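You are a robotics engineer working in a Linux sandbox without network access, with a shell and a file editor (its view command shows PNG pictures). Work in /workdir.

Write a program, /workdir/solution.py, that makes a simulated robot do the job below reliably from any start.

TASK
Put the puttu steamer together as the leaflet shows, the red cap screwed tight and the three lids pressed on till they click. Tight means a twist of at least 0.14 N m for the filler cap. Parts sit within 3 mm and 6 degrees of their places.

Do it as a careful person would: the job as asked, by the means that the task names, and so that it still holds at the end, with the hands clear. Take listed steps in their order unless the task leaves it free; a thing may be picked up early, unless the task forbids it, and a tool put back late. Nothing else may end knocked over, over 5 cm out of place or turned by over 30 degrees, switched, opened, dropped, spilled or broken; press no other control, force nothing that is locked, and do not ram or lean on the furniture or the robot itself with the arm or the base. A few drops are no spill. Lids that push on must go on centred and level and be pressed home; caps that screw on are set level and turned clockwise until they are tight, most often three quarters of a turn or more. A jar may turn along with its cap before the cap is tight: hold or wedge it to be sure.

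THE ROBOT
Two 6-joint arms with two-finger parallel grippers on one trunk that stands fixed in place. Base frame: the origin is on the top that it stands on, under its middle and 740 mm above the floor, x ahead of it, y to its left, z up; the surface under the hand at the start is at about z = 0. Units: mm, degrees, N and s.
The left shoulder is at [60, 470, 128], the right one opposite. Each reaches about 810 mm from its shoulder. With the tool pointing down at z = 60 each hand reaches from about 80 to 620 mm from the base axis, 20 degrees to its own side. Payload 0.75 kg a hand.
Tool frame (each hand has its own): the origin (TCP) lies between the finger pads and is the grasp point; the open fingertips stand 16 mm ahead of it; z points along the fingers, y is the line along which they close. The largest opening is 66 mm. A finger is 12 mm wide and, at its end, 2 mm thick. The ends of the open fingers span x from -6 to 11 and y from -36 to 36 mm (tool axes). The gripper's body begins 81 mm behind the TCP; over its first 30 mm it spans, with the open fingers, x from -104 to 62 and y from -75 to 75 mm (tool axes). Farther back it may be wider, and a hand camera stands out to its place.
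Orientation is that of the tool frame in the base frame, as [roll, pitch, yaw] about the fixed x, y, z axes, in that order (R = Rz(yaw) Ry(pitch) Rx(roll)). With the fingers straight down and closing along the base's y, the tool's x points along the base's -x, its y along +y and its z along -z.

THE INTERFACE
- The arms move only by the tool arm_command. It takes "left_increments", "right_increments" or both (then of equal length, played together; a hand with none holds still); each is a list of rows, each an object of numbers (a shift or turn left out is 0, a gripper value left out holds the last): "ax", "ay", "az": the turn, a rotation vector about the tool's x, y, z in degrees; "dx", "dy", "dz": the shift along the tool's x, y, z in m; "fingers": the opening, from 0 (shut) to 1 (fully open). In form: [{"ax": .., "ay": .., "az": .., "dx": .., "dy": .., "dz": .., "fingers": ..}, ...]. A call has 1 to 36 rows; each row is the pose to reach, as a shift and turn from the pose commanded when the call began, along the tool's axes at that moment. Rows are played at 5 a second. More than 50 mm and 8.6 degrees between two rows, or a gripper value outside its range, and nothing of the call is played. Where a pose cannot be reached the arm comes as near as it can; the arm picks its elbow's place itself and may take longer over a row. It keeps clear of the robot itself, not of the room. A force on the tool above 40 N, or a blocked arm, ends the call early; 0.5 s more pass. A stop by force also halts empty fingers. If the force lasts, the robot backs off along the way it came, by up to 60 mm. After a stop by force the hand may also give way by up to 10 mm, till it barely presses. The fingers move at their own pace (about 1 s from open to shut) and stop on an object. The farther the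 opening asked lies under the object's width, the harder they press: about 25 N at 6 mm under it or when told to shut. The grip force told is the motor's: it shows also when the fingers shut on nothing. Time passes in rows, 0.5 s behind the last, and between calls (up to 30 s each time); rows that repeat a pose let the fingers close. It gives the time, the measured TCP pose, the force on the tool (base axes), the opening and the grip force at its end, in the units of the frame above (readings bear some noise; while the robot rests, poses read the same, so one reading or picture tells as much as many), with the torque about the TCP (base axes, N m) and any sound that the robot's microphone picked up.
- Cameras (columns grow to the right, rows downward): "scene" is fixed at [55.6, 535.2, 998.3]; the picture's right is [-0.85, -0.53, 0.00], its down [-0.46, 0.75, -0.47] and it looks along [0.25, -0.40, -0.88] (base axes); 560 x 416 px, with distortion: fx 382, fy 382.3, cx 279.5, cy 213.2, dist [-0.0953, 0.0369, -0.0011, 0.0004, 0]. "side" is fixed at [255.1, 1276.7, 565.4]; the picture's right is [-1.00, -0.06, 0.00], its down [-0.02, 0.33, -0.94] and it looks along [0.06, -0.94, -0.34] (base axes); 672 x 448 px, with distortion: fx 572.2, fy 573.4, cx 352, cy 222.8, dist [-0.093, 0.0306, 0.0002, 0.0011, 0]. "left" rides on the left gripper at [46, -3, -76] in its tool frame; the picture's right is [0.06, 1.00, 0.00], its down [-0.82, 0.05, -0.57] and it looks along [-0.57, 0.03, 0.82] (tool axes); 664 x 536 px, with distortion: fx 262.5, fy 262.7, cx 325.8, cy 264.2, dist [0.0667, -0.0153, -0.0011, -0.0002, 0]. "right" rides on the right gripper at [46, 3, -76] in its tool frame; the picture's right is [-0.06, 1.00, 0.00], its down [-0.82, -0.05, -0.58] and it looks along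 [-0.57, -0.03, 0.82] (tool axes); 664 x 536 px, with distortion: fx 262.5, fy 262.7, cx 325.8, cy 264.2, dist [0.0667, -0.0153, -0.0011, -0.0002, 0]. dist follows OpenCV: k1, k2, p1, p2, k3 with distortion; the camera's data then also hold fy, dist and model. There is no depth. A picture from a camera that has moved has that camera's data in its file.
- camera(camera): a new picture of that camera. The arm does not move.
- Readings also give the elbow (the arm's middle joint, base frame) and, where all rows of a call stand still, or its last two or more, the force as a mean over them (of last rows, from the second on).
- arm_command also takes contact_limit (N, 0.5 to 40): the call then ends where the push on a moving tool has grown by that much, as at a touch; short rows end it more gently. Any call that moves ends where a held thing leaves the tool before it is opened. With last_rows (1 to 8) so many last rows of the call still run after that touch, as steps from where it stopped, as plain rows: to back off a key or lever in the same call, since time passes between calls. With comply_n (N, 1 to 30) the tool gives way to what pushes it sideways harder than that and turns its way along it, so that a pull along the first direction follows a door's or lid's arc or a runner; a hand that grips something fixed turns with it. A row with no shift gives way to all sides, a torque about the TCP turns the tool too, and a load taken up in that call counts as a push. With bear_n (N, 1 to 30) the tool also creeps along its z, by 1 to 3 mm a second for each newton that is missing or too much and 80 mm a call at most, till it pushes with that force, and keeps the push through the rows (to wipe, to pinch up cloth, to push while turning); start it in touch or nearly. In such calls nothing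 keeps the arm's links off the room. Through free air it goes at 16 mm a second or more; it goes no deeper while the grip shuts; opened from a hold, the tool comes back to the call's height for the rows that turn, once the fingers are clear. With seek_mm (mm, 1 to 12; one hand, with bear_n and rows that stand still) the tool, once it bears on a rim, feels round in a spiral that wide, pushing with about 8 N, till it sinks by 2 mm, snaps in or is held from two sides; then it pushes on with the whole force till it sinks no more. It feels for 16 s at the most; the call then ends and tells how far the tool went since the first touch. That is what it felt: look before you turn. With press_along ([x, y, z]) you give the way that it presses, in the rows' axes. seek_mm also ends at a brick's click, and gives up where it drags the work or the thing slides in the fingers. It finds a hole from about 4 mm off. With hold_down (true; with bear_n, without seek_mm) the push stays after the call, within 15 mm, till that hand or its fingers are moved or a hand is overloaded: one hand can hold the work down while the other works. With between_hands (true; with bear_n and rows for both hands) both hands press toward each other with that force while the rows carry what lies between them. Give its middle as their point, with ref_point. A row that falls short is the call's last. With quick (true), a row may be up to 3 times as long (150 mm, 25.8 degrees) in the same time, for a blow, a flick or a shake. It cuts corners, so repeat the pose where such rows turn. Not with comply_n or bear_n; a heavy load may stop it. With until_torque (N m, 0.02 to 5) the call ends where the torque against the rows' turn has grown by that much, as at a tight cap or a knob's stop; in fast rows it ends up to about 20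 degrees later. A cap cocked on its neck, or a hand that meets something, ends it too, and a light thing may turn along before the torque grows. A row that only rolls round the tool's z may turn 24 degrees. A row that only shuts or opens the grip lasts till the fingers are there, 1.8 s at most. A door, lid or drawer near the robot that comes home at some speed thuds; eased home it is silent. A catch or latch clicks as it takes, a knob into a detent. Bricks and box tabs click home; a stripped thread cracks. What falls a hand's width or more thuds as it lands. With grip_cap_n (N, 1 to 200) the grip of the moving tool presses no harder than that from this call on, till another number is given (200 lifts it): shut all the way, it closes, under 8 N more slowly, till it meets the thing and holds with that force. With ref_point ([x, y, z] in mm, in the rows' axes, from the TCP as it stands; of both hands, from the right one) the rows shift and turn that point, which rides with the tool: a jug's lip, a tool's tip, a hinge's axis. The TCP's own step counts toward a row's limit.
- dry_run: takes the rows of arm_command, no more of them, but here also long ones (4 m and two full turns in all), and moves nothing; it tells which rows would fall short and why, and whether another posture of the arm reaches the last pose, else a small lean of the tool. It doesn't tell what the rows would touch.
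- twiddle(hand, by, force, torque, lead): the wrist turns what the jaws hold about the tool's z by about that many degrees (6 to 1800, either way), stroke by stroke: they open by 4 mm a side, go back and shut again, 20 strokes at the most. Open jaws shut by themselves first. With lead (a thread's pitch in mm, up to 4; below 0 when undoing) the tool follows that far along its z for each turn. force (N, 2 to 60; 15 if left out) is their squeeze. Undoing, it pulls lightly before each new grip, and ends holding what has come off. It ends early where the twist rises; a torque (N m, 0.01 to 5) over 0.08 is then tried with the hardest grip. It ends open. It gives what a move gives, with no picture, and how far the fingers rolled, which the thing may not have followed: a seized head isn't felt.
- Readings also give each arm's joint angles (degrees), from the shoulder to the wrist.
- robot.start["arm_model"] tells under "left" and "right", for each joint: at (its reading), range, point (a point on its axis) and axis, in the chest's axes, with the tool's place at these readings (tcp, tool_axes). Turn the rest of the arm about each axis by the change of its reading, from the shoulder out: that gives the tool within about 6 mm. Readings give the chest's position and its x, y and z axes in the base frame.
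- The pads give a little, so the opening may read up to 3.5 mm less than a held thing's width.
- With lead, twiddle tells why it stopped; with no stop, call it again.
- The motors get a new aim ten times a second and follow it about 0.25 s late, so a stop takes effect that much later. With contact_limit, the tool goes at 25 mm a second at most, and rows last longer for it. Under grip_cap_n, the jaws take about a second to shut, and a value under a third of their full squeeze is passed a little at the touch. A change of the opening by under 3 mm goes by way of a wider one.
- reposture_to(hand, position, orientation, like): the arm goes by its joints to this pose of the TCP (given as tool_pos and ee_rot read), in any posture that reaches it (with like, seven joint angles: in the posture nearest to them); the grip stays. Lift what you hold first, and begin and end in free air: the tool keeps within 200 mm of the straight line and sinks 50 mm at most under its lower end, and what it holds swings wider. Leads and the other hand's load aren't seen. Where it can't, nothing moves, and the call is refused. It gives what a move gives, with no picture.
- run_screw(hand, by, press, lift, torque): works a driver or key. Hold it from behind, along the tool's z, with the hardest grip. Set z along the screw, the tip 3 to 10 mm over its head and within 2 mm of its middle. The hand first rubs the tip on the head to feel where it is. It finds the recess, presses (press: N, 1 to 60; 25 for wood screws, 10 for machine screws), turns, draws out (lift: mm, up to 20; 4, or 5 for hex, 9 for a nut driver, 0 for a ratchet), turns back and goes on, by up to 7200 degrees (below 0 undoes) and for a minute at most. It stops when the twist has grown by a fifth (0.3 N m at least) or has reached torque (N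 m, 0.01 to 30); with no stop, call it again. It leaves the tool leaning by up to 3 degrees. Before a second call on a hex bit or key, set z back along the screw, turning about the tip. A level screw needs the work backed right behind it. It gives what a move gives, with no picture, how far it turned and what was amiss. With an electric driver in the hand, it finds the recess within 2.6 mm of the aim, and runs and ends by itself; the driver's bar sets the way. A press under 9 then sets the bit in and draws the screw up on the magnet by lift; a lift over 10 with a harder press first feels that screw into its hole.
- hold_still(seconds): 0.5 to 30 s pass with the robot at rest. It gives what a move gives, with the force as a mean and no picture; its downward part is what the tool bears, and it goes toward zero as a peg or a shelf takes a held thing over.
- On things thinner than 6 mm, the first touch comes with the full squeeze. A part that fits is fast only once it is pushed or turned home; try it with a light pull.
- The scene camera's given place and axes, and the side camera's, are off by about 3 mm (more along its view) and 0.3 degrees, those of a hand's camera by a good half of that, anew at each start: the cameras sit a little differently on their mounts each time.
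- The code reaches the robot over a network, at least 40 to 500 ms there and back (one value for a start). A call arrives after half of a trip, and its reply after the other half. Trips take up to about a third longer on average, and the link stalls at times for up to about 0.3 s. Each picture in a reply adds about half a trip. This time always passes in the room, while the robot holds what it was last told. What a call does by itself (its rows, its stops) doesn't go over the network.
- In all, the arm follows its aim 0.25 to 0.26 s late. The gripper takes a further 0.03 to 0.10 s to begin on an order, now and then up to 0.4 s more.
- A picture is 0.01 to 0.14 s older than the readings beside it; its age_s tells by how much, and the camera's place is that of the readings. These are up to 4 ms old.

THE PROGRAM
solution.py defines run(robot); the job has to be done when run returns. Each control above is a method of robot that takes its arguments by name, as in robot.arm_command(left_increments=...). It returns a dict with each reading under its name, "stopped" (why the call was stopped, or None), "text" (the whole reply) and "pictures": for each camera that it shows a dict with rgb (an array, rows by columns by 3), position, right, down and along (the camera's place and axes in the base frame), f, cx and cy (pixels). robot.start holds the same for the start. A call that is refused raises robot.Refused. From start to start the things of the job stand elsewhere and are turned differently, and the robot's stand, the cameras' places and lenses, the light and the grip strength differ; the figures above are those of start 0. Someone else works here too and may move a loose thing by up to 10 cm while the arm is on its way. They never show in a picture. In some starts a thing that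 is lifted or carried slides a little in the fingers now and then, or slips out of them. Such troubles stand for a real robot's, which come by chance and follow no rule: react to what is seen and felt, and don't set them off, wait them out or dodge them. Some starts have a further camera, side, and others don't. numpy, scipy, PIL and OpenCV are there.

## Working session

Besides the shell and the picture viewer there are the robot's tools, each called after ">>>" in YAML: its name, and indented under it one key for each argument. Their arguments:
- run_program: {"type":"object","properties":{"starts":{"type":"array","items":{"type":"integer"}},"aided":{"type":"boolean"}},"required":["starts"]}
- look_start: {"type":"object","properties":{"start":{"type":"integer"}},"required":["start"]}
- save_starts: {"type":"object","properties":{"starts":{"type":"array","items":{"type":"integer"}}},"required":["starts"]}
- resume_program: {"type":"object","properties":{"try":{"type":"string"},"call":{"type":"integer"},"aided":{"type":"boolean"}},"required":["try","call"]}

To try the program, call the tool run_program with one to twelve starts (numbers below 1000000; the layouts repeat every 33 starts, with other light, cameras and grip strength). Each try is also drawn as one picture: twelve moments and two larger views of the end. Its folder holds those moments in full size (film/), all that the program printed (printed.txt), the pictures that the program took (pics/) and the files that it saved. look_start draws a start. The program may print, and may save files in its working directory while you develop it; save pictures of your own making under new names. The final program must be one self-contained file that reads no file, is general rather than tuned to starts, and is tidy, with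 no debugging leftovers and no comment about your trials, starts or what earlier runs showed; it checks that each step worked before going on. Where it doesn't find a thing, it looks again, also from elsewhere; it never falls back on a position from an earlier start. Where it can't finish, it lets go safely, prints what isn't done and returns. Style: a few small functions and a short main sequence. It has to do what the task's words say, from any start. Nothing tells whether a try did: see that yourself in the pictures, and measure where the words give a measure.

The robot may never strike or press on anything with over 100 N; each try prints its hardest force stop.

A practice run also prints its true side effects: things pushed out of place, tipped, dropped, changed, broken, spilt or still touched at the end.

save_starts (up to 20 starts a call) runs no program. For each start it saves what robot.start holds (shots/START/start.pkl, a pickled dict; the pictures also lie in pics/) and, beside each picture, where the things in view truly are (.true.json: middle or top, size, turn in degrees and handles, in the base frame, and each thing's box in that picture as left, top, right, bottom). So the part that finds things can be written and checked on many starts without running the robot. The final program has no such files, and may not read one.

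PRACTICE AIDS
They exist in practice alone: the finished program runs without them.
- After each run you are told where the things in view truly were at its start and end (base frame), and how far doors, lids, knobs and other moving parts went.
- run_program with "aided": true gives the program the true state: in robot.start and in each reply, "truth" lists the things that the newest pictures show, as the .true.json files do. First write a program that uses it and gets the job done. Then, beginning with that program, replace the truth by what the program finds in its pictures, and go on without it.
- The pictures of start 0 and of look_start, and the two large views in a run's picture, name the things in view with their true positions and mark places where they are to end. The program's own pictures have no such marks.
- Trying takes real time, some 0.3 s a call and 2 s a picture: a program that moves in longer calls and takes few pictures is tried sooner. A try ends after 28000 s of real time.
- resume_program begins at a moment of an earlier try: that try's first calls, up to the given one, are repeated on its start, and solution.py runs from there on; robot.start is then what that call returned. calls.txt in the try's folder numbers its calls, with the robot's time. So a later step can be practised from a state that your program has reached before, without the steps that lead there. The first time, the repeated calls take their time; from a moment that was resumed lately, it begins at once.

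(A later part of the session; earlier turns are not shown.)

```bash
cd /workdir; ls; ls runs | tail -20; wc -l src/*.py
```

```text
bak
dev
pics
runs
shots
solution.py
src
start0
view
011_start2
011_start8
012_start11
012_start12
012_start13
012_start14
012_start15
012_start16
012_start17
012_start18
012_start5
012_start6
012_start7
012_start9
013_start0
013_start12
013_start14
013_start17
013_start6
013_start8
  250 src/a_arm.py
  178 src/b_sight.py
  185 src/c_parts.py
  225 src/d_bench.py
  124 src/e_find.py
  136 src/f_plan.py
  249 src/g_skills.py
   81 src/h_main.py
 1428 total
```

```bash
cd /workdir; cat src/a_arm.py src/b_sight.py
```

```text
"""Puts the puttu steamer together: cap, tubes, sieves, coir grips, lids.

Lengths are in mm, angles in radians. A pose is a 4 x 4 matrix; a part's own frame has its
origin in the middle of its foot and z along its axis.
"""
import copy
import itertools
from collections import Counter
from dataclasses import dataclass
from functools import cached_property

import cv2
import numpy as np
from scipy import ndimage
from scipy.optimize import least_squares
from scipy.spatial.transform import Rotation

DEG = np.pi / 180
UP = np.array([0., 0., 1.])
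inv = np.linalg.inv
norm = np.linalg.norm
rng = np.random.default_rng(0)


class Trouble(Exception):
    """A step did not work out."""


# ---------------------------------------------------------------- geometry

def shift(x=0., y=0., z=0.):
    x, y, z = np.broadcast_arrays(x, y, z)
    pose = np.tile(np.eye(4), x.shape + (1, 1))
    pose[..., :3, 3] = np.stack([x, y, z], -1)
    return pose


def turn(axis, angle):
    i, j = {'x': (1, 2), 'y': (2, 0), 'z': (0, 1)}[axis]
    pose = np.tile(np.eye(4), np.shape(angle) + (1, 1))
    pose[..., i, i] = pose[..., j, j] = np.cos(angle)
    pose[..., j, i], pose[..., i, j] = np.sin(angle), -np.sin(angle)
    return pose


def twist(step):
    """The pose of a shift and a rotation vector."""
    pose = shift(*step[:3])
    pose[:3, :3] = Rotation.from_rotvec(step[3:6]).as_matrix()
    return pose


def untwist(pose):
    return np.r_[pose[:3, 3], Rotation.from_matrix(pose[:3, :3]).as_rotvec()]


def apply(pose, points):
    return points @ np.swapaxes(pose[..., :3, :3], -1, -2) + pose[..., None, :3, 3]


def unit(v):
    return v / (norm(v, axis=-1, keepdims=True) + 1e-12)


def leaning(heading, lean):
    """The tool pointing down, then leant towards a heading; its fingers close level."""
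    return turn('z', heading) @ turn('y', np.pi - np.asarray(lean))


def between(start, end, fractions):
    """Poses on the straight way from start to end."""
    step = untwist(inv(start) @ end)
    return np.array([start @ twist(step * f) for f in fractions])


def eased(steps):
    """Fractions of a way that begin and end gently; none of them exceeds 1 / steps."""
    count = int(np.ceil(steps)) + 3
    speed = np.minimum(1, (np.minimum(np.arange(count), np.arange(count)[::-1]) + .5) / 3)
    return np.cumsum(speed) / speed.sum()


# ---------------------------------------------------------------- the arms

UPPER_ARM, ELBOW_OFFSET, FOREARM, HAND = 300., 59.6, 300., 199.7
JOINT_LOW = np.array([-170, -80, 20, -170, 12, -170]) * DEG
JOINT_HIGH = np.array([170, 68, 160, 170, 122, 170]) * DEG
JOINT_PLAY = np.array([.24, .36, .33, .08, .08, .24]) * DEG
JOINT_STIFFNESS = np.array([43, 265, 227, 10.4, 37, 10.4])
FULL_OPENING = 66.


def chain(shoulder, q):
    """Frames of the elbow, the wrist and the tool for joint angles q."""
    q = np.moveaxis(np.asarray(q), -1, 0)
    elbow = shift(*shoulder) @ turn('z', q[0]) @ turn('y', q[1]) @ shift(ELBOW_OFFSET, 0, UPPER_ARM)
    wrist = elbow @ turn('y', q[2]) @ shift(z=FOREARM)
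    return elbow, wrist, wrist @ turn('z', q[3]) @ turn('y', q[4]) @ shift(z=HAND) @ turn('z', q[5])


def solve_joints(shoulder, tool):
    """Joint angles for tool poses, elbow up; NaN beyond the arm's length."""
    wrist = tool[..., :3, 3] - HAND * tool[..., :3, 2] - shoulder
    out, span = np.hypot(wrist[..., 0], wrist[..., 1]), norm(wrist, axis=-1)
    upper, bend = np.hypot(UPPER_ARM, ELBOW_OFFSET), np.arctan2(ELBOW_OFFSET, UPPER_ARM)
    with np.errstate(invalid='ignore'):
        lift = np.arccos((span ** 2 + upper ** 2 - FOREARM ** 2) / (2 * span * upper))
        fold = np.arccos((span ** 2 - upper ** 2 - FOREARM ** 2) / (2 * upper * FOREARM))
    q1, q2, q3 = np.arctan2(wrist[..., 1], wrist[..., 0]), np.arctan2(out, wrist[..., 2]) - lift - bend, fold + bend
    m = turn('y', -q2 - q3) @ turn('z', -q1) @ tool
    return np.stack([q1, q2, q3, np.arctan2(m[..., 1, 2], m[..., 0, 2]), np.arccos(np.clip(m[..., 2, 2], -1, 1)),
                     np.arctan2(m[..., 2, 1], -m[..., 2, 0])], -1)


def within_limits(q, margin=0.):
    return ((q > JOINT_LOW + margin) & (q < JOINT_HIGH - margin)).all(-1)


def sag(q):
    """How far the soft joints hang from their command under the arm's weight."""
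    upper, fore = np.sin(q[..., 1] + .2), np.sin(q[..., 1] + q[..., 2])
    zero = 0 * fore
    return np.stack([zero, .8 * upper + .55 * fore, .65 * fore, zero, zero, zero], -1) * DEG


def bend(q, push):
    """How far the joints give when the tool pushes straight down with so many newtons."""
    heights = chain((0, 0, 0), q + np.r_[np.zeros((1, 6)), np.eye(6) * 1e-3])[2][:, 2, 3]
    return -push * (heights[1:] - heights[0]) / JOINT_STIFFNESS


class Arm:
    """One arm: its readings, its calibration and moves that allow for sag and friction."""

    def __init__(self, robot, side):
        self.robot, self.side = robot, side
        self.shoulder = np.add(robot.start['arm_model'][side]['point'][1], robot.start['chest position'])
        self.errors = np.zeros(15)      # joint offsets, the camera on its mount, the arm's base
        self.play = np.zeros(6)         # how far each joint trails its command through friction
        self.load, self.view, self.table_tints, self.clicked = None, None, [], False
        self.read(robot.start)
        picture = robot.start['pictures'][side]
        self.mount = inv(self.reading) @ camera_pose(picture)

    def read(self, reply):
        self.reply = reply
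        self.reading = shift(*reply[self.side + '_tool_pos'])
        self.reading[:3, :3] = Rotation.from_euler('xyz', reply[self.side + '_ee_rot'], degrees=True).as_matrix()
        self.motors = solve_joints(self.shoulder, self.reading)
        if np.isnan(self.motors).any():
            sign = -1 if self.side == 'left' else 1
            self.motors = np.delete(reply[self.side + '_joint angles'], 2) * [sign, 1, 1, sign, 1, sign] * DEG
        self.opening = reply[self.side + '_opening']
        self.force, self.torque = np.array(reply[self.side + '_ft_force']), np.array(reply[self.side + '_ft_torque'])

    @property
    def base(self):
        return self.shoulder + self.errors[12:]

    @property
    def joints(self):
        return self.motors + self.errors[:6]

    @property
    def tool(self):
        return chain(self.base, self.joints)[2]

    def solve(self, tool):
        return solve_joints(self.base, tool)

    def send(self, poses, opening=None, **options):
        """Plays poses given from the commanded pose, along its axes; tells whether the torque asked for came."""
        rows = [dict(zip(('dx', 'dy', 'dz', 'ax', 'ay', 'az'), map(float, untwist(p) / [1e3, 1e3, 1e3, DEG, DEG, DEG])))
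                for p in poses]
        if opening is not None:
            rows = [dict(row, fingers=float(np.clip(opening / FULL_OPENING, 0, 1))) for row in rows]
        self.read(self.robot.arm_command(**{self.side + '_increments': rows}, **options))
        self.clicked |= 'heard: snap' in self.reply['text']
        stopped = self.reply['stopped']
        if stopped:
            self.play = np.zeros(6)
        if self.load and self.opening < self.load.width - 5:
            self.load = None
            raise Trouble('a part has slipped from the fingers')
        if stopped and not options:
            raise Trouble(stopped)
        return bool(stopped)

    def follow(self, path, opening=None, push=None, **options):
        """Follows a path of joint angles; tells whether the torque asked for came.

        With push the tool is in touch with something, and pushes down on it with so many newtons.
        What it then falls short by is taken back in its next move.
        """
        if np.isnan(path).any():
            raise Trouble('a pose lies out of reach')
        for piece in np.array_split(path, int(np.ceil(len(path) / 35))):
            before = last = self.motors
            friction, aims = np.clip(self.play, -JOINT_PLAY, JOINT_PLAY), []
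            for row, q in enumerate(piece - self.errors[:6], 1):
                moving = np.abs(q - last) > .015 * DEG
                friction = friction if push else np.where(moving, np.sign(q - last) * JOINT_PLAY, friction)
                last = np.where(moving, q, last)
                play = friction + bend(last, push or 0) + (self.play - np.clip(self.play, -JOINT_PLAY, JOINT_PLAY)
                                                           - bend(before, push or 0)) * max(1 - row / min(len(piece), 4), 0)
                aims.append(last + play - sag(last))
            start = chain(self.shoulder, before + self.play - sag(before))[2]
            if self.send(inv(start) @ chain(self.shoulder, aims + aims[-1:])[2], opening, **options):
                return True
            self.play = play + last - self.motors
            if push is None:
                self.play = np.clip(self.play, -JOINT_PLAY, JOINT_PLAY)

    def swing(self, goal, opening=None):
        """Goes to a posture with all joints in step."""
        if np.isnan(goal).any():
            raise Trouble('a pose lies out of reach')
        way = np.linspace(self.joints, goal, 30)
        tools = chain(self.base, way)[2]
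        steps = np.abs([untwist(inv(a) @ b) for a, b in zip(tools, tools[1:])])
        rows = 29 * max(norm(steps[:, :3], axis=1).max() / 38, norm(steps[:, 3:], axis=1).max() / (7 * DEG))
        self.follow(way[0] + eased(rows)[:, None] * (goal - way[0]), opening)

    def glide(self, goal, step=20., opening=None, push=None):
        """Goes straight to a tool pose, by at most step mm in a row."""
        way = untwist(inv(self.tool) @ goal)
        rows = max(norm(way[:3]) / step, norm(way[3:]) / (step * DEG / 4))
        path = self.solve(between(self.tool, goal, eased(rows) if rows > .5 else [.5, 1]))
        self.follow(path, opening, push)

    def draw_back(self, goal):
        """Goes straight towards a tool pose, as far as the arm reaches."""
        path = self.solve(between(self.tool, goal, eased(norm(goal[:3, 3] - self.tool[:3, 3]) / 9)))
        reached = np.cumprod(~np.isnan(path).any(1)) > 0
        if reached.any():
            self.follow(path[reached])

    def press(self, push):
        """Pushes down where it is; with no push, it only stops pressing."""
        self.follow(np.tile(self.joints, (4, 1)), push=push)

    def fingers(self, opening):
        self.send([np.eye(4)] * 2, opening)


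def camera_pose(picture):
    u, _, v = np.linalg.svd(np.stack([picture['right'], picture['down'], picture['along']], 1))
    pose = shift(*picture['position'])
    pose[:3, :3] = u @ v
    return pose
# ---------------------------------------------------------------- pictures

FINGER_OUTLINE = np.array([(-1.5, 0, 14.5), (7.2, 0, 16.5), (7.2, 2, 16.5), (28, 17, -42), (31, 23, -53), (31, 40, -60),
                           (0, 60, -75), (-30, 6, -70), (-26, 5.5, -54)])


class View:
    """A picture of a hand's camera, without its lens distortion."""

    def __init__(self, arm, picture):
        self.arm, self.opening, self.carried = arm, arm.opening, []
        self.motors = solve_joints(arm.shoulder, camera_pose(picture) @ inv(arm.mount))
        self.lens = np.array([[picture['f'], 0, picture['cx']], [0, picture['fy'], picture['cy']], [0, 0, 1]])
        size = picture['rgb'].shape[1::-1]
        maps = cv2.initUndistortRectifyMap(self.lens, np.array(picture['dist']), None, self.lens, size, cv2.CV_32F)
        self.rgb = cv2.remap(picture['rgb'], *maps, cv2.INTER_CUBIC, borderMode=cv2.BORDER_REPLICATE)
        self.free = (maps[0] > 2) & (maps[0] < size[0] - 3) & (maps[1] > 2) & (maps[1] < size[1] - 3)
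        self.place()
        self.free &= ~self.fingers()

    def place(self):
        """Works out the camera's pose with the arm's present calibration."""
        self.tool = chain(self.arm.base, self.motors + self.arm.errors[:6])[2]
        self.pose = self.tool @ self.arm.mount @ twist(self.arm.errors[6:12])

    def imagined(self, tool):
        """The view's geometry as it would be with the tool at another pose."""
        view, move = copy.copy(self), tool @ inv(self.tool)
        view.tool, view.pose, view.carried = tool, move @ self.pose, [Part(p.shape, move @ p.pose) for p in self.carried]
        return view

    def shows(self, points, parts):
        """Which points are in the picture, and hidden neither by the hand nor by these parts."""
        shown = sample(self.free, self.project(points)) > .9
        for part in (*self.carried, *parts):
            shown[shown] = ~hidden(points[shown], self.pose[:3, 3], part)
        return shown

    def project(self, points):
        seen = (points - self.pose[:3, 3]) @ self.pose[:3, :3] @ self.lens.T
        return seen[..., :2] / np.maximum(seen[..., 2:], 1e-3)

    def rays(self, pixels):
        return np.c_[pixels, np.ones(len(pixels))] @ inv(self.lens).T @ self.pose[:3, :3].T

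    def fingers(self):
        """Where the hand's own fingers are in the picture."""
        mask = np.zeros(self.free.shape, np.uint8)
        for side in (1, -1):
            corners = self.project(apply(self.tool, (FINGER_OUTLINE + [0, self.opening / 2, 0]) * [1, side, 1]))
            cv2.fillPoly(mask, [np.int32(corners)], 1)
        return cv2.dilate(mask, np.ones((9, 9))) > 0

    @cached_property
    def slopes(self):
        """How the colours change to the right and downward; dark regions count for more."""
        level = cv2.GaussianBlur(np.log(np.float32(self.rgb) + 30) * 100, (0, 0), .8)
        return np.int16(cv2.Sobel(level, -1, 1, 0) * 1.25), np.int16(cv2.Sobel(level, -1, 0, 1) * 1.25)

    @cached_property
    def edge_distance(self):
        """For eight directions, the distance to the nearest edge that runs so, in quarter pixels."""
        edges = cv2.Canny(*self.slopes, 22, 45, L2gradient=True) > 0
        right, down = np.float32(self.slopes)
        facing = np.arctan2((2 * right * down).sum(-1), (right ** 2 - down ** 2).sum(-1)) * 4 / np.pi
        others = [~edges | ~self.free | (np.abs((facing - k + 4) % 8 - 4) > .85) for k in range(8)]
        return np.uint8([np.minimum(cv2.distanceTransform(np.uint8(o), cv2.DIST_L2, 3) * 4, 255) for o in others])

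    def tints(self):
        """Redness and blueness as against the table's, and brightness."""
        smooth = cv2.GaussianBlur(self.rgb.astype(np.float32), (0, 0), 1) + 2
        red, blue = np.log(smooth[..., 0] / smooth[..., 1]), np.log(smooth[..., 2] / smooth[..., 1])
        table = (red < -.06) & (blue < -.05) & (smooth[..., 1] > 50)
        if table.mean() > .05:
            self.arm.table_tints.append((np.median(red[table]), np.median(blue[table])))
        usual = np.median(self.arm.table_tints or [(-.17, -.16)], 0)
        return red - usual[0], blue - usual[1], smooth.max(-1)

    def ground(self):
        """Masks of the green table and of the brown boards."""
        red, blue, bright = self.tints()
        green = (np.hypot(red, blue) < .09) & (bright > 45)
        brown = (red > .24) & (red < .62) & (blue > -.12) & (blue < .15) & (bright > 25)
        return [cv2.morphologyEx(np.uint8(mask & self.free), cv2.MORPH_OPEN, np.ones((5, 5))) for mask in (green, brown)]

    def classes(self):
        """Masks of where the picture shows anything, bare ground, red and coir."""
        red, blue, _ = self.tints()
        return np.uint8(np.dstack([self.free, np.maximum(*self.ground()), red > .7, (red > .28) & (blue < -.17)]) * self.free[..., None])


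def sample(image, pixels):
    """An image's values at pixels, in the shape in which these come."""
    flat = np.float32(pixels).reshape(-1, 2)
    flat = np.r_[flat, np.zeros((-len(flat) % 1000, 2), np.float32)].reshape(-1, 1000, 2)
    values = cv2.remap(image if image.dtype == np.int16 else np.float32(image), np.clip(flat, -9, 9999), None, cv2.INTER_LINEAR)
    return np.float32(values).reshape((-1,) + image.shape[2:])[:pixels.size // 2].reshape(pixels.shape[:-1] + image.shape[2:])


# ---------------------------------------------------------------- calibration on the two boards

GRID_STEP = 3.
GRID = np.stack(np.meshgrid(np.arange(-120, 800, GRID_STEP), np.arange(-800, 800, GRID_STEP), 0., indexing='ij'), -1)[:, :, 0]
BOARD_HALF, BOARD_TOP = 150., 12.
ERROR_SPREAD = np.r_[np.array([.8, .8, .8, 2, 2, 2]) * DEG, [2] * 3, [.2 * DEG] * 3, [3, 3, 1]]


def board_outline(view):
    """Pixels where a board meets the table."""
    green, brown = view.ground()
    rgb = np.float32(view.rgb)
    balance = np.exp(-np.median(view.arm.table_tints or [(-.17, -.16)], 0)[0] - .17)
    greenness = cv2.GaussianBlur(rgb[..., 1] - rgb[..., 0] * balance, (0, 0), 1.3)
    slope = np.stack(np.gradient(greenness)[::-1], -1)
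    steep = norm(slope, axis=-1)
    near = cv2.dilate(green, np.ones((11, 11))) & cv2.dilate(brown, np.ones((11, 11)))
    pixels = np.argwhere(near & (steep > 2.5))[:, ::-1]
    if not len(pixels):
        return np.zeros((0, 2))
    across = unit(sample(slope, pixels))
    profile = sample(steep, pixels + np.arange(-3, 4)[:, None, None] * across)
    good = (profile.argmax(0) == 3) & (sample(green, pixels + 7 * across) > .5) & (sample(brown, pixels - 7 * across) > .5)
    before, peak, after = profile[2:5, good]
    return (pixels[good] + across[good] * (.5 * (before - after) / (before - 2 * peak + after))[:, None])[::5]


def off_outline(view, pixels, boards):
    """How many pixels each point lies outside the nearest board's outline."""
    rays, misses = view.rays(pixels), []
    for x, y, yaw, stretch in boards:
        frame = shift(x, y) @ turn('z', yaw)
        eye, ray = (inv(frame) @ view.pose)[:3, 3], rays @ frame[:3, :3]
        edges = []
        for height, inset in ((.3, 2.3), (BOARD_TOP - .3, .3)):
            drop = eye[2] - height
            depth = drop / np.maximum(-ray[:, 2:], 1e-3)
            way = depth * ray[:, :2]
            outside = np.abs(eye[:2] + way) - (BOARD_HALF - inset + np.array([stretch, -stretch]))
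            outside = outside * drop / np.hypot(drop, way) / depth * view.lens[0, 0]
            edges.append(outside.max(1))
        misses.append(np.min(edges, 0))
    return np.min(misses, 0)


def rough_boards(views):
    """Middle, turn and stretch of the two boards, from uncalibrated views."""
    green, brown = sum(np.array([sample(mask, view.project(GRID)) for mask in view.ground()]) for view in views)
    labels, count = ndimage.label(ndimage.binary_opening(brown > green, np.ones((7, 7))))
    boards = []
    for label in np.argsort(-np.bincount(labels.ravel())[1:])[:2] + 1:
        middle, _, angle = cv2.minAreaRect(np.float32(GRID[labels == label][:, :2]))
        boards.append([*middle, angle * DEG, 0])
    if len(boards) < 2:
        raise Trouble('the boards are not to be seen')
    return np.array(boards)


def calibrate(arms, views):
    """Fits the errors of both arms so that all views agree on the boards, and gives these."""
    outlines = [board_outline(view) for view in views]

    def misfit(values):
        for arm, errors in zip(arms, values[:30].reshape(2, 15)):
            arm.errors = errors * ERROR_SPREAD
        for view in views:
            view.place()
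        return np.concatenate([off_outline(view, pixels, values[30:].reshape(2, 4)) for view, pixels in zip(views, outlines)])

    def cost(values, scale):
        miss = misfit(values) / scale
        return np.r_[np.sign(miss) * np.sqrt(np.log1p(miss ** 2)) * .4, values[:30], values[33::4] / 5]

    values = np.r_[np.concatenate([arm.errors / ERROR_SPREAD for arm in arms]), rough_boards(views).ravel()]
    for scale in (12, 5, 2, 1):
        values = least_squares(cost, values, args=(scale,), x_scale='jac', max_nfev=12).x
    if np.median(np.abs(misfit(values))) > 1:
        raise Trouble('the views do not agree')
    return values[30:].reshape(2, 4)
```

```bash
cd /workdir; cat src/c_parts.py src/d_bench.py
```

```text
# ---------------------------------------------------------------- the parts

@dataclass(eq=False)
class Shape:
    """A part's form: upright hollow cylinders, and the circles at which it shows an edge."""
    name: str
    solids: list        # inner and outer radius, foot, top, x, y
    rings: list = ()    # radius, height, x, y
    sides: list = ()    # radius, foot and top of the stretches whose silhouettes show
    rests: list = ()    # the ways in which it can rest: tilt in degrees, height of its middle

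    def __post_init__(self):
        self.solids = np.array([tuple(solid) + (0, 0)[len(solid) - 4:] for solid in self.solids], float)
        self.rings = [tuple(ring) + (0, 0)[len(ring) - 2:] for ring in self.rings]
        self.radius, self.height = self.solids[:, 1].max(), self.solids[:, 3].max()

    def resting(self, spot, rest, yaw=0.):
        return Part(self, shift(*spot + rest[1] * UP) @ turn('z', yaw) @ turn('y', rest[0] * DEG) @ shift(z=-self.height / 2))


@dataclass(eq=False)
class Part:
    shape: Shape
    pose: np.ndarray

    @property
    def middle(self):
        return self.pose[:3, 3] + self.pose[:3, 2] * self.shape.height / 2

    @property
    def tilt(self):
        return np.arccos(np.clip(self.pose[2, 2], -1, 1))

    @cached_property
    def seats(self):
        return [Seat(shape, self, at) for shape, at in SEATS.get(self.shape, ())]

    @property
    def riders(self):
        """All that has been put on or into it."""
        return [rider for seat in self.seats if seat.part for rider in (seat.part, *seat.part.riders)]

    def move(self, pose):
        for rider in self.riders:
            rider.pose = pose @ inv(self.pose) @ rider.pose
        self.pose = pose


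@dataclass(eq=False)
class Seat:
    """Where a part belongs: on a base, over a point of it."""
    shape: Shape
    base: Part
    at: tuple
    part: Part = None
    home: bool = False      # the part is pressed or screwed home

    def pose(self, height):
        return self.base.pose @ shift(*self.at, height)

    def offset(self, pose):
        """Where the foot of a part with this pose is, in the seat's frame."""
        return (inv(self.pose(0)) @ pose)[:3, 3]


NOZZLES = [(52 * np.cos(a), 52 * np.sin(a)) for a in np.array([90, 210, 330]) * DEG]
POT = Shape('pot', [(0, 99.5, 0, 60), (0, 90, 60, 80), (0, 8.5, 80, 93.7)]
            + [(0, r, 80, top, *at) for at in NOZZLES for r, top in ((21.5, 97), (19.3, 99.7))],
            [(91, 81), (8.8, 94), (6.8, 94)] + [(r, 100, *at) for at in NOZZLES for r in (4.85, 19.6)])
CAP = Shape('cap', [(0, 14.7, .3, 18.2), (0, 14, 18, 18.8)], [(14.3, 19), (14.95, .3)], [(15.05, 1, 17)],
            [(0, 9.5), (30, 15), (90, 15), (180, 9.5)])
TUBE = Shape('tube', [(23.5, 25, 0, 124.8), (25, 28.7, 33.2, 35.8)],
             [(23.3, 0), (25.3, .2), (29, 36), (25.25, 36), (23.3, 125), (24.75, 125)], [(25.3, 0, 32), (25.3, 37, 123)],
             [(0, 62.5), (92, 28), (180, 62.5)])
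SIEVE = Shape('sieve', [(0, 21.3, 0, 1.3), (0, 1.3, 1.3, 76), (0, 5.4, 76, 87.8)],
              [(21.55, 1.5), (5.75, 76), (5.4, 88)], [(1.55, 2, 75), (5.75, 76, 88)], [(0, 44), (100, 13)])
COIR = Shape('coir grip', [(26.4, 29.8, 2, 39.6), (27.5, 29, 0, 2)], [(26.15, 3), (30.1, 2), (26.15, 40), (30.1, 39.6)],
             [(30.1, 1, 39)], [(0, 20), (17, 27.5), (90, 30)])
LID = Shape('lid', [(0, 28.4, 0, 13.6), (0, 8, 13.6, 30.8)], [(29, .4), (28.6, 13.8), (8.4, 15), (8, 31)],
            [(28.85, 0, 13), (8.55, 15, 31)], [(0, 15.5), (17, 23), (90, 29), (140, 17), (180, 15.5)])
SEATS = {POT: [(CAP, (0, 0))] + [(TUBE, at) for at in NOZZLES], TUBE: [(shape, (0, 0)) for shape in (SIEVE, COIR, LID)]}
WANTED = {CAP: 1, TUBE: 3, SIEVE: 3, COIR: 3, LID: 3}       # in the leaflet's order


def hidden(points, eye, part):
    """Which points the part hides from the eye."""
    frame = inv(part.pose)
    start = apply(frame, points)[:, None]
    way = apply(frame, eye[None]) - start + 1e-6
    inner, outer, foot, top = part.shape.solids[:, :4].T
    off, flat = start[..., :2] - part.shape.solids[:, 4:], (way[..., :2] ** 2).sum(-1)
    nearest = -(off * way[..., :2]).sum(-1) / flat
    enter, leave = np.clip(np.sort([(foot - start[..., 2]) / way[..., 2], (top - start[..., 2]) / way[..., 2]], 0), 0, 1)

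    def within(radius):
        half = np.sqrt(np.maximum(nearest ** 2 - ((off ** 2).sum(-1) - radius ** 2) / flat, 0))
        return np.maximum(np.minimum(nearest + half, leave) - np.maximum(nearest - half, enter), 0)

    return (within(outer) - within(inner)).sum(1) * norm(way[:, 0], axis=1) > .2


def outline(part, view, others=(), spacing=3.):
    """Points on those edges of a part that a view shows, and the directions across them in it."""
    eye = (inv(part.pose) @ view.pose)[:3, 3]
    points, tangents = [], []
    for radius, height, x, y in part.shape.rings:
        angles = np.linspace(0, 2 * np.pi, int((18 + 3 * radius) / spacing * 2), endpoint=False)
        points.append(np.c_[x + radius * np.cos(angles), y + radius * np.sin(angles), height + 0 * angles])
        tangents.append(np.c_[-np.sin(angles), np.cos(angles), 0 * angles])
    for (radius, foot, top), side in itertools.product(part.shape.sides, (1, -1)):
        if norm(eye[:2]) > radius:
            angle = np.arctan2(eye[1], eye[0]) + side * np.arccos(radius / norm(eye[:2]))
            heights = np.arange(foot + 2, top - 1, spacing)[:, None]
            points.append([radius * np.cos(angle), radius * np.sin(angle), 0] + heights * UP)
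            tangents.append(UP + 0 * heights)
    points, tangents = apply(part.pose, np.concatenate(points)), np.concatenate(tangents) @ part.pose[:3, :3].T
    shown = view.shows(points, (part, *others))
    along = unit(view.project(points[shown] + .1 * tangents[shown]) - view.project(points[shown]))
    return points[shown], along[:, ::-1] * [1, -1]


def linearised(part, view, others, frame, spread):
    """The outline's pixels, their normals, and how they move as the part moves within its spread."""
    points, normals = outline(part, view, others)
    pixels = view.project(points)
    moves = [view.project(apply(frame @ twist(step * .01) @ inv(frame), points)) - pixels for step in np.diag(spread)]
    return pixels, normals, np.array(moves) * 100


def edge_fit(view, pixels, normals, blur):
    """From 0 to 1 for each pixel: how near it is to an edge that runs the right way."""
    height, width = view.free.shape
    facing = np.int32(np.round(np.arctan2(normals[:, 1], normals[:, 0]) * 8 / np.pi)) % 8
    u, v = np.int32(np.clip(pixels[..., 0] + .5, 0, width - 1)), np.int32(np.clip(pixels[..., 1] + .5, 0, height - 1))
    return np.float32(1 / (1 + (np.arange(256) / 4 / blur) ** 2))[view.edge_distance[facing, v, u]]


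def edge_offsets(view, pixels, normals, reach=3):
    """How far along its normal each pixel lies from the nearest clear edge; NaN where there is none."""
    steps = np.arange(-reach - 1, reach + 1.1, .5)
    places = pixels + steps[:, None, None] * normals
    right, down = (sample(slope, places) for slope in view.slopes)
    steep = norm(right * normals[:, :1] + down * normals[:, 1:], axis=-1)
    peaks = (steep[1:-1] > steep[:-2]) & (steep[1:-1] >= steep[2:]) & (steep[1:-1] > 35)
    best = (peaks * np.sqrt(steep[1:-1]) / (1 + (steps[1:-1, None] / 1.5) ** 2)).argmax(0) + 1
    before, peak, after = (steep[best + k, np.arange(len(pixels))] for k in (-1, 0, 1))
    found = peaks.any(0)
    return np.where(found, steps[best] + .25 * (before - after) / np.where(found, before - 2 * peak + after, 1), np.nan)


def fit(part, views, frame, spread, others=()):
    """Moves a part onto the edges that the views show; gives it and the share of its outline that is there.

    spread tells how far it may plausibly be shifted along and turned about the axes of frame.
    """
    def moved(values):
        return Part(part.shape, frame @ twist(values * spread) @ inv(frame) @ part.pose)

    def linear(values):
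        here = frame @ twist(values * spread)
        return [(view, *linearised(moved(values), view, others, here, spread)) for view in views]

    values, width = np.zeros(6), 1.
    for _ in range(2):
        seen = linear(values)
        count = sum(len(pixels) for _, pixels, _, _ in seen)
        if count < 15:
            return part, 0.
        sway = np.sqrt(sum(((moves * normals).sum(-1) ** 2).sum(1) for _, _, normals, moves in seen) / count)
        trials, spot = np.zeros((1, 6)), norm(sway) * width
        while spot > .5:
            scatter = rng.normal(size=(1200, 6)) * np.minimum(width, spot / (sway + 1e-9) / 1.5)
            trials = np.r_[trials, trials[rng.integers(len(trials), size=1200)] + scatter]
            score = sum(edge_fit(view, pixels + np.tensordot(trials, moves, 1), normals, max(1, spot / 5)).sum(1)
                        for view, pixels, normals, moves in seen) / count
            trials, spot = trials[np.argsort(.004 * ((values + trials) ** 2).sum(1) - score)[:12]], spot / 2.5
        values, width = values + trials[0], .25
    for _ in range(4):
        seen = linear(values)
        offsets = np.concatenate([edge_offsets(view, pixels, normals) for view, pixels, normals, _ in seen if len(pixels)] or [[]])
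        found = ~np.isnan(offsets)
        slopes = np.concatenate([(moves * normals).sum(-1).T for _, _, normals, moves in seen])[found]
        weighted = slopes.T / (1 + (offsets[found] / .7) ** 2) * min(1, 80 * len(views) / max(len(offsets), 1))
        values = values + np.linalg.solve(weighted @ slopes + np.eye(6), weighted @ offsets[found] - values)
    return moved(values), (np.abs(offsets[found]) < 1.2).sum() / max(len(offsets), 30)
# ---------------------------------------------------------------- the bench and the ways across it

PARK = np.array([0, -22, 90, 0, 112, 0]) * DEG
SURVEY = np.array([(1, -42, 111, -28, 92, -126), (5, 12, 64, -15, 88, -138), (-13, 22, 46, -33, 105, -106),
                   (-57, 21, 44, -32, 103, -116), (-41, 20, 41, -2, 110, 13), (-72, -10, 86, 31, 115, 75),
                   (-72, 2, 71, 20, 79, 145), (-14, -30, 102, 26, 102, 107), (-3, -20, 88, 15, 112, 92),
                   (-4, 20, 42, 8, 109, 142)]) * DEG
STAND = Part(Shape('stand', [(0, 55, 0, 110), (0, 40, 110, 900, -20, 0)]
                   + [(0, r, 0, h, x, y) for y in (470, -470) for x, r, h in ((60, 112, 25), (60, 80, 170), (-50, 85, 40))]), np.eye(4))
HANDLES = Shape('handles', [(0, 42, 40, 62, x, 0) for x in (95, -95)])
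PARKED_HAND = Shape('parked hand', [(0, 50, 315, 700), (0, 110, 410, 700), (0, 70, 380, 700, -140, 0)])
SPREAD_UNITS = np.array([1, 1, 1, DEG, DEG, DEG])
IN_HAND, SLID = np.array([[1.5, 1, 1.5, .7, 1.2, .7], [6, 1, 6, 1.5, 10, 1.5]]) * SPREAD_UNITS
CHANCE, LIKELY, SURE = .4, .56, .65     # shares of an outline that meet edges
LEAFLET_HEIGHT, LEAFLET_SLANT = 265., 30 * DEG


def hand_spheres(opening):
    """Spheres in the tool frame that enclose the hand: x, y, z, radius."""
    fingers = [(x, side * (opening / 2 + y), 16 - back, .04 * back) for back in (0, 8, 17, 28, 41, 55, 70) for side in (1, -1)
               for x in (7.2 + .37 * back, -1.5 - .37 * back) for y in (.08 * back, 3 + .29 * back)]
    carriages = [(x, side * (opening / 2 + 20), -74, 22) for x in (-12, 12) for side in (1, -1)]
    rail = [(x, y, -99, 24) for x in (-20, 12) for y in (-57, -20, 20, 57)]
    return np.array(fingers + carriages + rail + [(51, 0, -88, 17), (-80, 0, -116, 33), (-45, 0, -130, 28),
                                                  (0, 0, -150, 38), (0, 0, -200, 42)])


def part_spheres(part):
    """Small spheres on a part's skin."""
    angles = np.arange(8) * np.pi / 4
    points = [(radius * np.cos(a), radius * np.sin(a), z) for _, radius, foot, top, _, _ in part.shape.solids
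              for z in np.arange(foot, top + 1, (top - foot) / np.ceil((top - foot) / 25)) for a in angles[:1 + 7 * (radius > 3)]]
    return np.c_[apply(part.pose, np.array(points)), np.zeros(len(points))]


def riding_spheres(arm, opening=0):
    """Spheres round the hand and what it holds."""
    return np.concatenate([hand_spheres(max(arm.opening, opening))] + ([arm.load.spheres] if arm.load else []))


def distance_to(part, points):
    local, solids = apply(inv(part.pose), points)[:, None], part.shape.solids
    radial = norm(local[..., :2] - solids[:, 4:], axis=-1) - solids[:, 1]
    axial = np.maximum(solids[:, 2] - local[..., 2], local[..., 2] - solids[:, 3])
    return (np.hypot(np.maximum(radial, 0), np.maximum(axial, 0)) + np.minimum(np.maximum(radial, axial), 0)).min(1)


@dataclass(eq=False)
class Load:
    """A part in the fingers, with its pose in the tool frame: as it was gripped, and as it was last seen."""
    part: Part
    width: float
    gripped: np.ndarray
    pose: np.ndarray
    seen: bool = True

    @property
    def spheres(self):
        return part_spheres(Part(self.part.shape, self.pose))


class Bench:
    """The two arms and all that is known of the table before them."""

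    def __init__(self, robot):
        self.robot = robot
        self.arms = [Arm(robot, 'left'), Arm(robot, 'right')]
        self.boards, self.pot, self.parts = None, None, []
        self.tries = Counter()      # grips that were begun and did not work out

    @property
    def seats(self):
        """The seats there are so far, in the leaflet's order."""
        seats = [seat for part in (self.pot, *self.pot.riders) for seat in part.seats]
        return sorted(seats, key=lambda seat: list(WANTED).index(seat.shape))

    @property
    def carried(self):
        return [arm.load.part for arm in self.arms if arm.load and arm.load.seen]

    @property
    def missing(self):
        found = [part.shape for part in self.parts + self.carried]
        return [shape for shape, count in WANTED.items() if found.count(shape) < count]

    def loose(self, shape):
        return [part for part in self.parts if part.shape is shape and part not in self.pot.riders]

    def look(self, arm):
        """A new view; it also tells how a held part now sits in the fingers."""
        view = arm.view = View(arm, self.robot.camera(camera=arm.side)['pictures'][arm.side])
        arm.motors, load = view.motors, arm.load
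        if load:
            start = Part(load.part.shape, view.tool @ load.gripped)
            (part, score), (slid, slid_score) = (fit(start, [view], view.tool, s, self.beside(start)) for s in (IN_HAND, SLID))
            if slid_score > max(score + .15, LIKELY):
                dbg('SLID', score, slid_score)
                part, score, load.gripped = slid, slid_score, inv(view.tool) @ slid.pose
            dbg('held', view, part, score, untwist(inv(view.tool) @ part.pose @ inv(load.pose)))
            if score > CHANCE:
                load.pose = inv(view.tool) @ part.pose
            elif load.seen:
                load.seen = False
                raise Trouble(f'the {part.shape.name} has shifted in the fingers')
            view.carried = [Part(part.shape, view.tool @ load.pose)]
        return view

    def beside(self, part):
        return [other for other in self.parts if other is not part and norm(other.middle - part.middle) < 220]

    def locate(self, part, views, doubt, tilt=None, least=.45):
        """Corrects a part's pose, which is in doubt by so many mm, from views; gives how well they show it, or 0."""
        start, frame = Part(part.shape, part.pose), shift(*part.middle)
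        if tilt is None:
            tilt = min(1.5 * doubt, 5) if part.tilt > 6 * DEG else 2 if part.shape in (TUBE, SIEVE) else .2
        if tilt < 1:
            start.pose = frame @ turn('z', np.arctan2(part.pose[1, 0], part.pose[0, 0])) @ shift(z=-part.shape.height / 2)
        yaw = max(doubt / 2, 3) if part.shape is POT or part.tilt > 45 * DEG else 0
        found, score = fit(start, views, frame, SPREAD_UNITS * [doubt, doubt, 1.8, tilt, tilt, yaw], self.beside(part))
        dbg('locate', views[-1], found, score, untwist(inv(frame) @ found.pose @ inv(part.pose) @ frame))
        if score > least:
            part.move(found.pose)
        return score * (score > least)

    def survey(self, arm):
        """Views of this arm's half of the table, from high above it; later ones are taken from other places."""
        views, side = [], np.sign(arm.shoulder[1])
        aside = rng.uniform([-8, 0, 0, -6, -5, -22], [0, 0, 0, 6, 5, 22], SURVEY.shape) * DEG * (arm.view is not None)
        for posture in (SURVEY + aside) * [side, 1, 1, side, 1, side]:
            if not self.pot or self.gaps(arm, posture[None], riding_spheres(arm)).min() > 25:
                self.travel(arm, posture)
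                views.append(self.look(arm))
        self.park(arm)
        return views

    def park(self, arm):
        if np.abs(arm.joints - PARK).max() > 8 * DEG:
            self.travel(arm, PARK)

    def on_board(self, points):
        """How far points lie beside the nearest board; negative on it."""
        return np.min([(np.abs(apply(inv(shift(x, y) @ turn('z', yaw)), points)[..., :2])
                        - BOARD_HALF - [stretch, -stretch]).max(-1) for x, y, yaw, stretch in self.boards], 0)

    def ground(self, points):
        """The points of the table or a board that lie under these."""
        return points * [1, 1, 0] + (self.on_board(points) < 0)[..., None] * BOARD_TOP * UP

    def shares(self, views, height):
        """For each grid cell, at a height above it: the shares of views in which it is bare, covered, red and coir."""
        cells, total = self.ground(GRID) + height * UP, 0
        for view in views:
            way = cells - view.pose[:3, 3]
            steep = np.clip(2 + norm(way[..., :2], axis=-1, keepdims=True) / way[..., 2:], 0, 1)
            total = total + sample(view.classes(), view.project(cells)) * steep
        seen, bare, red, coir = np.moveaxis(total, -1, 0)
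        return np.array([bare, seen - bare, red, coir]) / (seen + .3)

    def measure_room(self, views):
        """Finds the table's edges, at two of which stand walls, and the leaflet."""
        bare = self.shares(views, 0)[0] > .25
        xs, ys = GRID[:, 0, 0], GRID[0, :, 1]
        self.near, self.far = xs[bare.mean(1) > .25][[0, -1]]
        self.right, self.left = ys[bare.mean(0) > .25][[0, -1]]
        runs, _ = ndimage.label((bare[np.abs(xs - self.far + 100) < 90].mean(0) < .4) & (ys > self.right) & (ys < self.left))
        covered = runs == np.bincount(runs[runs > 0]).argmax()
        fronts = [xs[column & (xs < self.far - 185)].max(initial=0) for column in bare.T[covered]]
        self.leaflet = np.percentile(fronts, 75) - 5, ys[covered].mean(), np.ptp(ys[covered]) / 2 + 8

    def distances(self, points, skip=()):
        """How far points are from the nearest obstacle."""
        flat = points.reshape(-1, 3)
        x, y, z = flat.T
        front, middle, half = self.leaflet
        leaflet = np.max([(front - x) * np.cos(LEAFLET_SLANT) + z * np.sin(LEAFLET_SLANT), np.abs(y - middle) - half,
                          z - LEAFLET_HEIGHT], 0)
        gaps = np.min([z, self.far - x, y - self.right, leaflet, np.maximum(self.on_board(flat), z - BOARD_TOP),
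                       distance_to(STAND, flat)], 0)
        for part in self.parts + [Part(HANDLES, p.pose) for p in self.parts if p.shape is POT]:
            if part not in skip:
                near = ((flat - part.middle) ** 2).sum(1) < (part.shape.radius + part.shape.height / 2 + 100) ** 2
                gaps[near] = np.minimum(gaps[near], distance_to(part, flat[near]))
        return gaps.reshape(points.shape[:-1])

    def gaps(self, arm, postures, spheres, skip=()):
        """For each posture, the room around the arm's links and around spheres that ride with the tool."""
        elbow, wrist, tool = chain(arm.base, postures)
        points = np.concatenate([apply(tool, spheres[:, :3]), apply(elbow, np.array([[-ELBOW_OFFSET, 0, 0]])),
                                 apply(wrist, np.outer([0, -75, -150, -225], UP))], -2)
        parked = Part(PARKED_HAND, shift(*chain(arm.shoulder * [1, -1, 1], PARK)[2][:2, 3]))
        gaps = np.minimum(self.distances(points, skip), distance_to(parked, points.reshape(-1, 3)).reshape(points.shape[:-1]))
        return gaps - np.r_[spheres[:, 3], 52, 42, 42, 42, 42]

    def travel(self, arm, goal, opening=None):
        """Takes the arm and what it holds to a posture, round all that is in the way."""
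        if not self.pot or np.isnan(goal).any():
            return arm.swing(goal)
        for other in self.arms:
            if other is not arm and goal is not PARK:
                self.park(other)
        spheres = riding_spheres(arm, opening or 0)
        start, ends = arm.joints, self.gaps(arm, np.array([arm.joints, goal]), spheres)
        cruise = 200 + (.6 * arm.load.part.shape.height if arm.load else 0)

        def margin(stops):
            way = np.concatenate([np.linspace(a, b, 4 + int(np.abs(b - a).max() / (2 * DEG))) for a, b in zip(stops, stops[1:])])
            tools = chain(arm.base, way)[2][:, :3, 3]
            apart = norm(tools[:, None] - tools[[0, -1]], axis=-1)
            needed = np.minimum((ends - 3 + .2 * apart[..., None]).min(1), 25)
            high = np.minimum(tools[[0, -1], 2] - 10 + .5 * apart, cruise).min(1)
            return min((self.gaps(arm, way, spheres) - needed).min(), (tools[:, 2] - high).min())

        def raised(posture):
            lifts = rng.uniform([0, -30, -30, 0, -15, 0], [0, 0, 15, 0, 25, 0], (40, 6)) * DEG * rng.uniform(.3, 1.5, (40, 1))
            return [q for q in posture + lifts if within_limits(q)] or [posture]

        routes = [[start, goal]] + [[start, q, goal] for at in (0, .5, 1) for q in raised(start + at * (goal - start))]
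        routes += [[start, a, b, goal] for _ in range(3) for a, b in zip(raised(start), raised(goal))]
        routes += [[start, a, PARK, b, goal] for a, b in zip(raised(start), raised(goal))]
        routes.sort(key=lambda stops: norm(np.diff(stops, axis=0), axis=1).sum() + .1 * len(stops))
        route = next((stops for stops in routes if margin(stops) > 0), None) or max(routes, key=margin)
        if margin(route) < -8 and goal is not PARK:
            raise Trouble('there is no free way')
        for posture in route[1:]:
            arm.swing(posture, opening)
```

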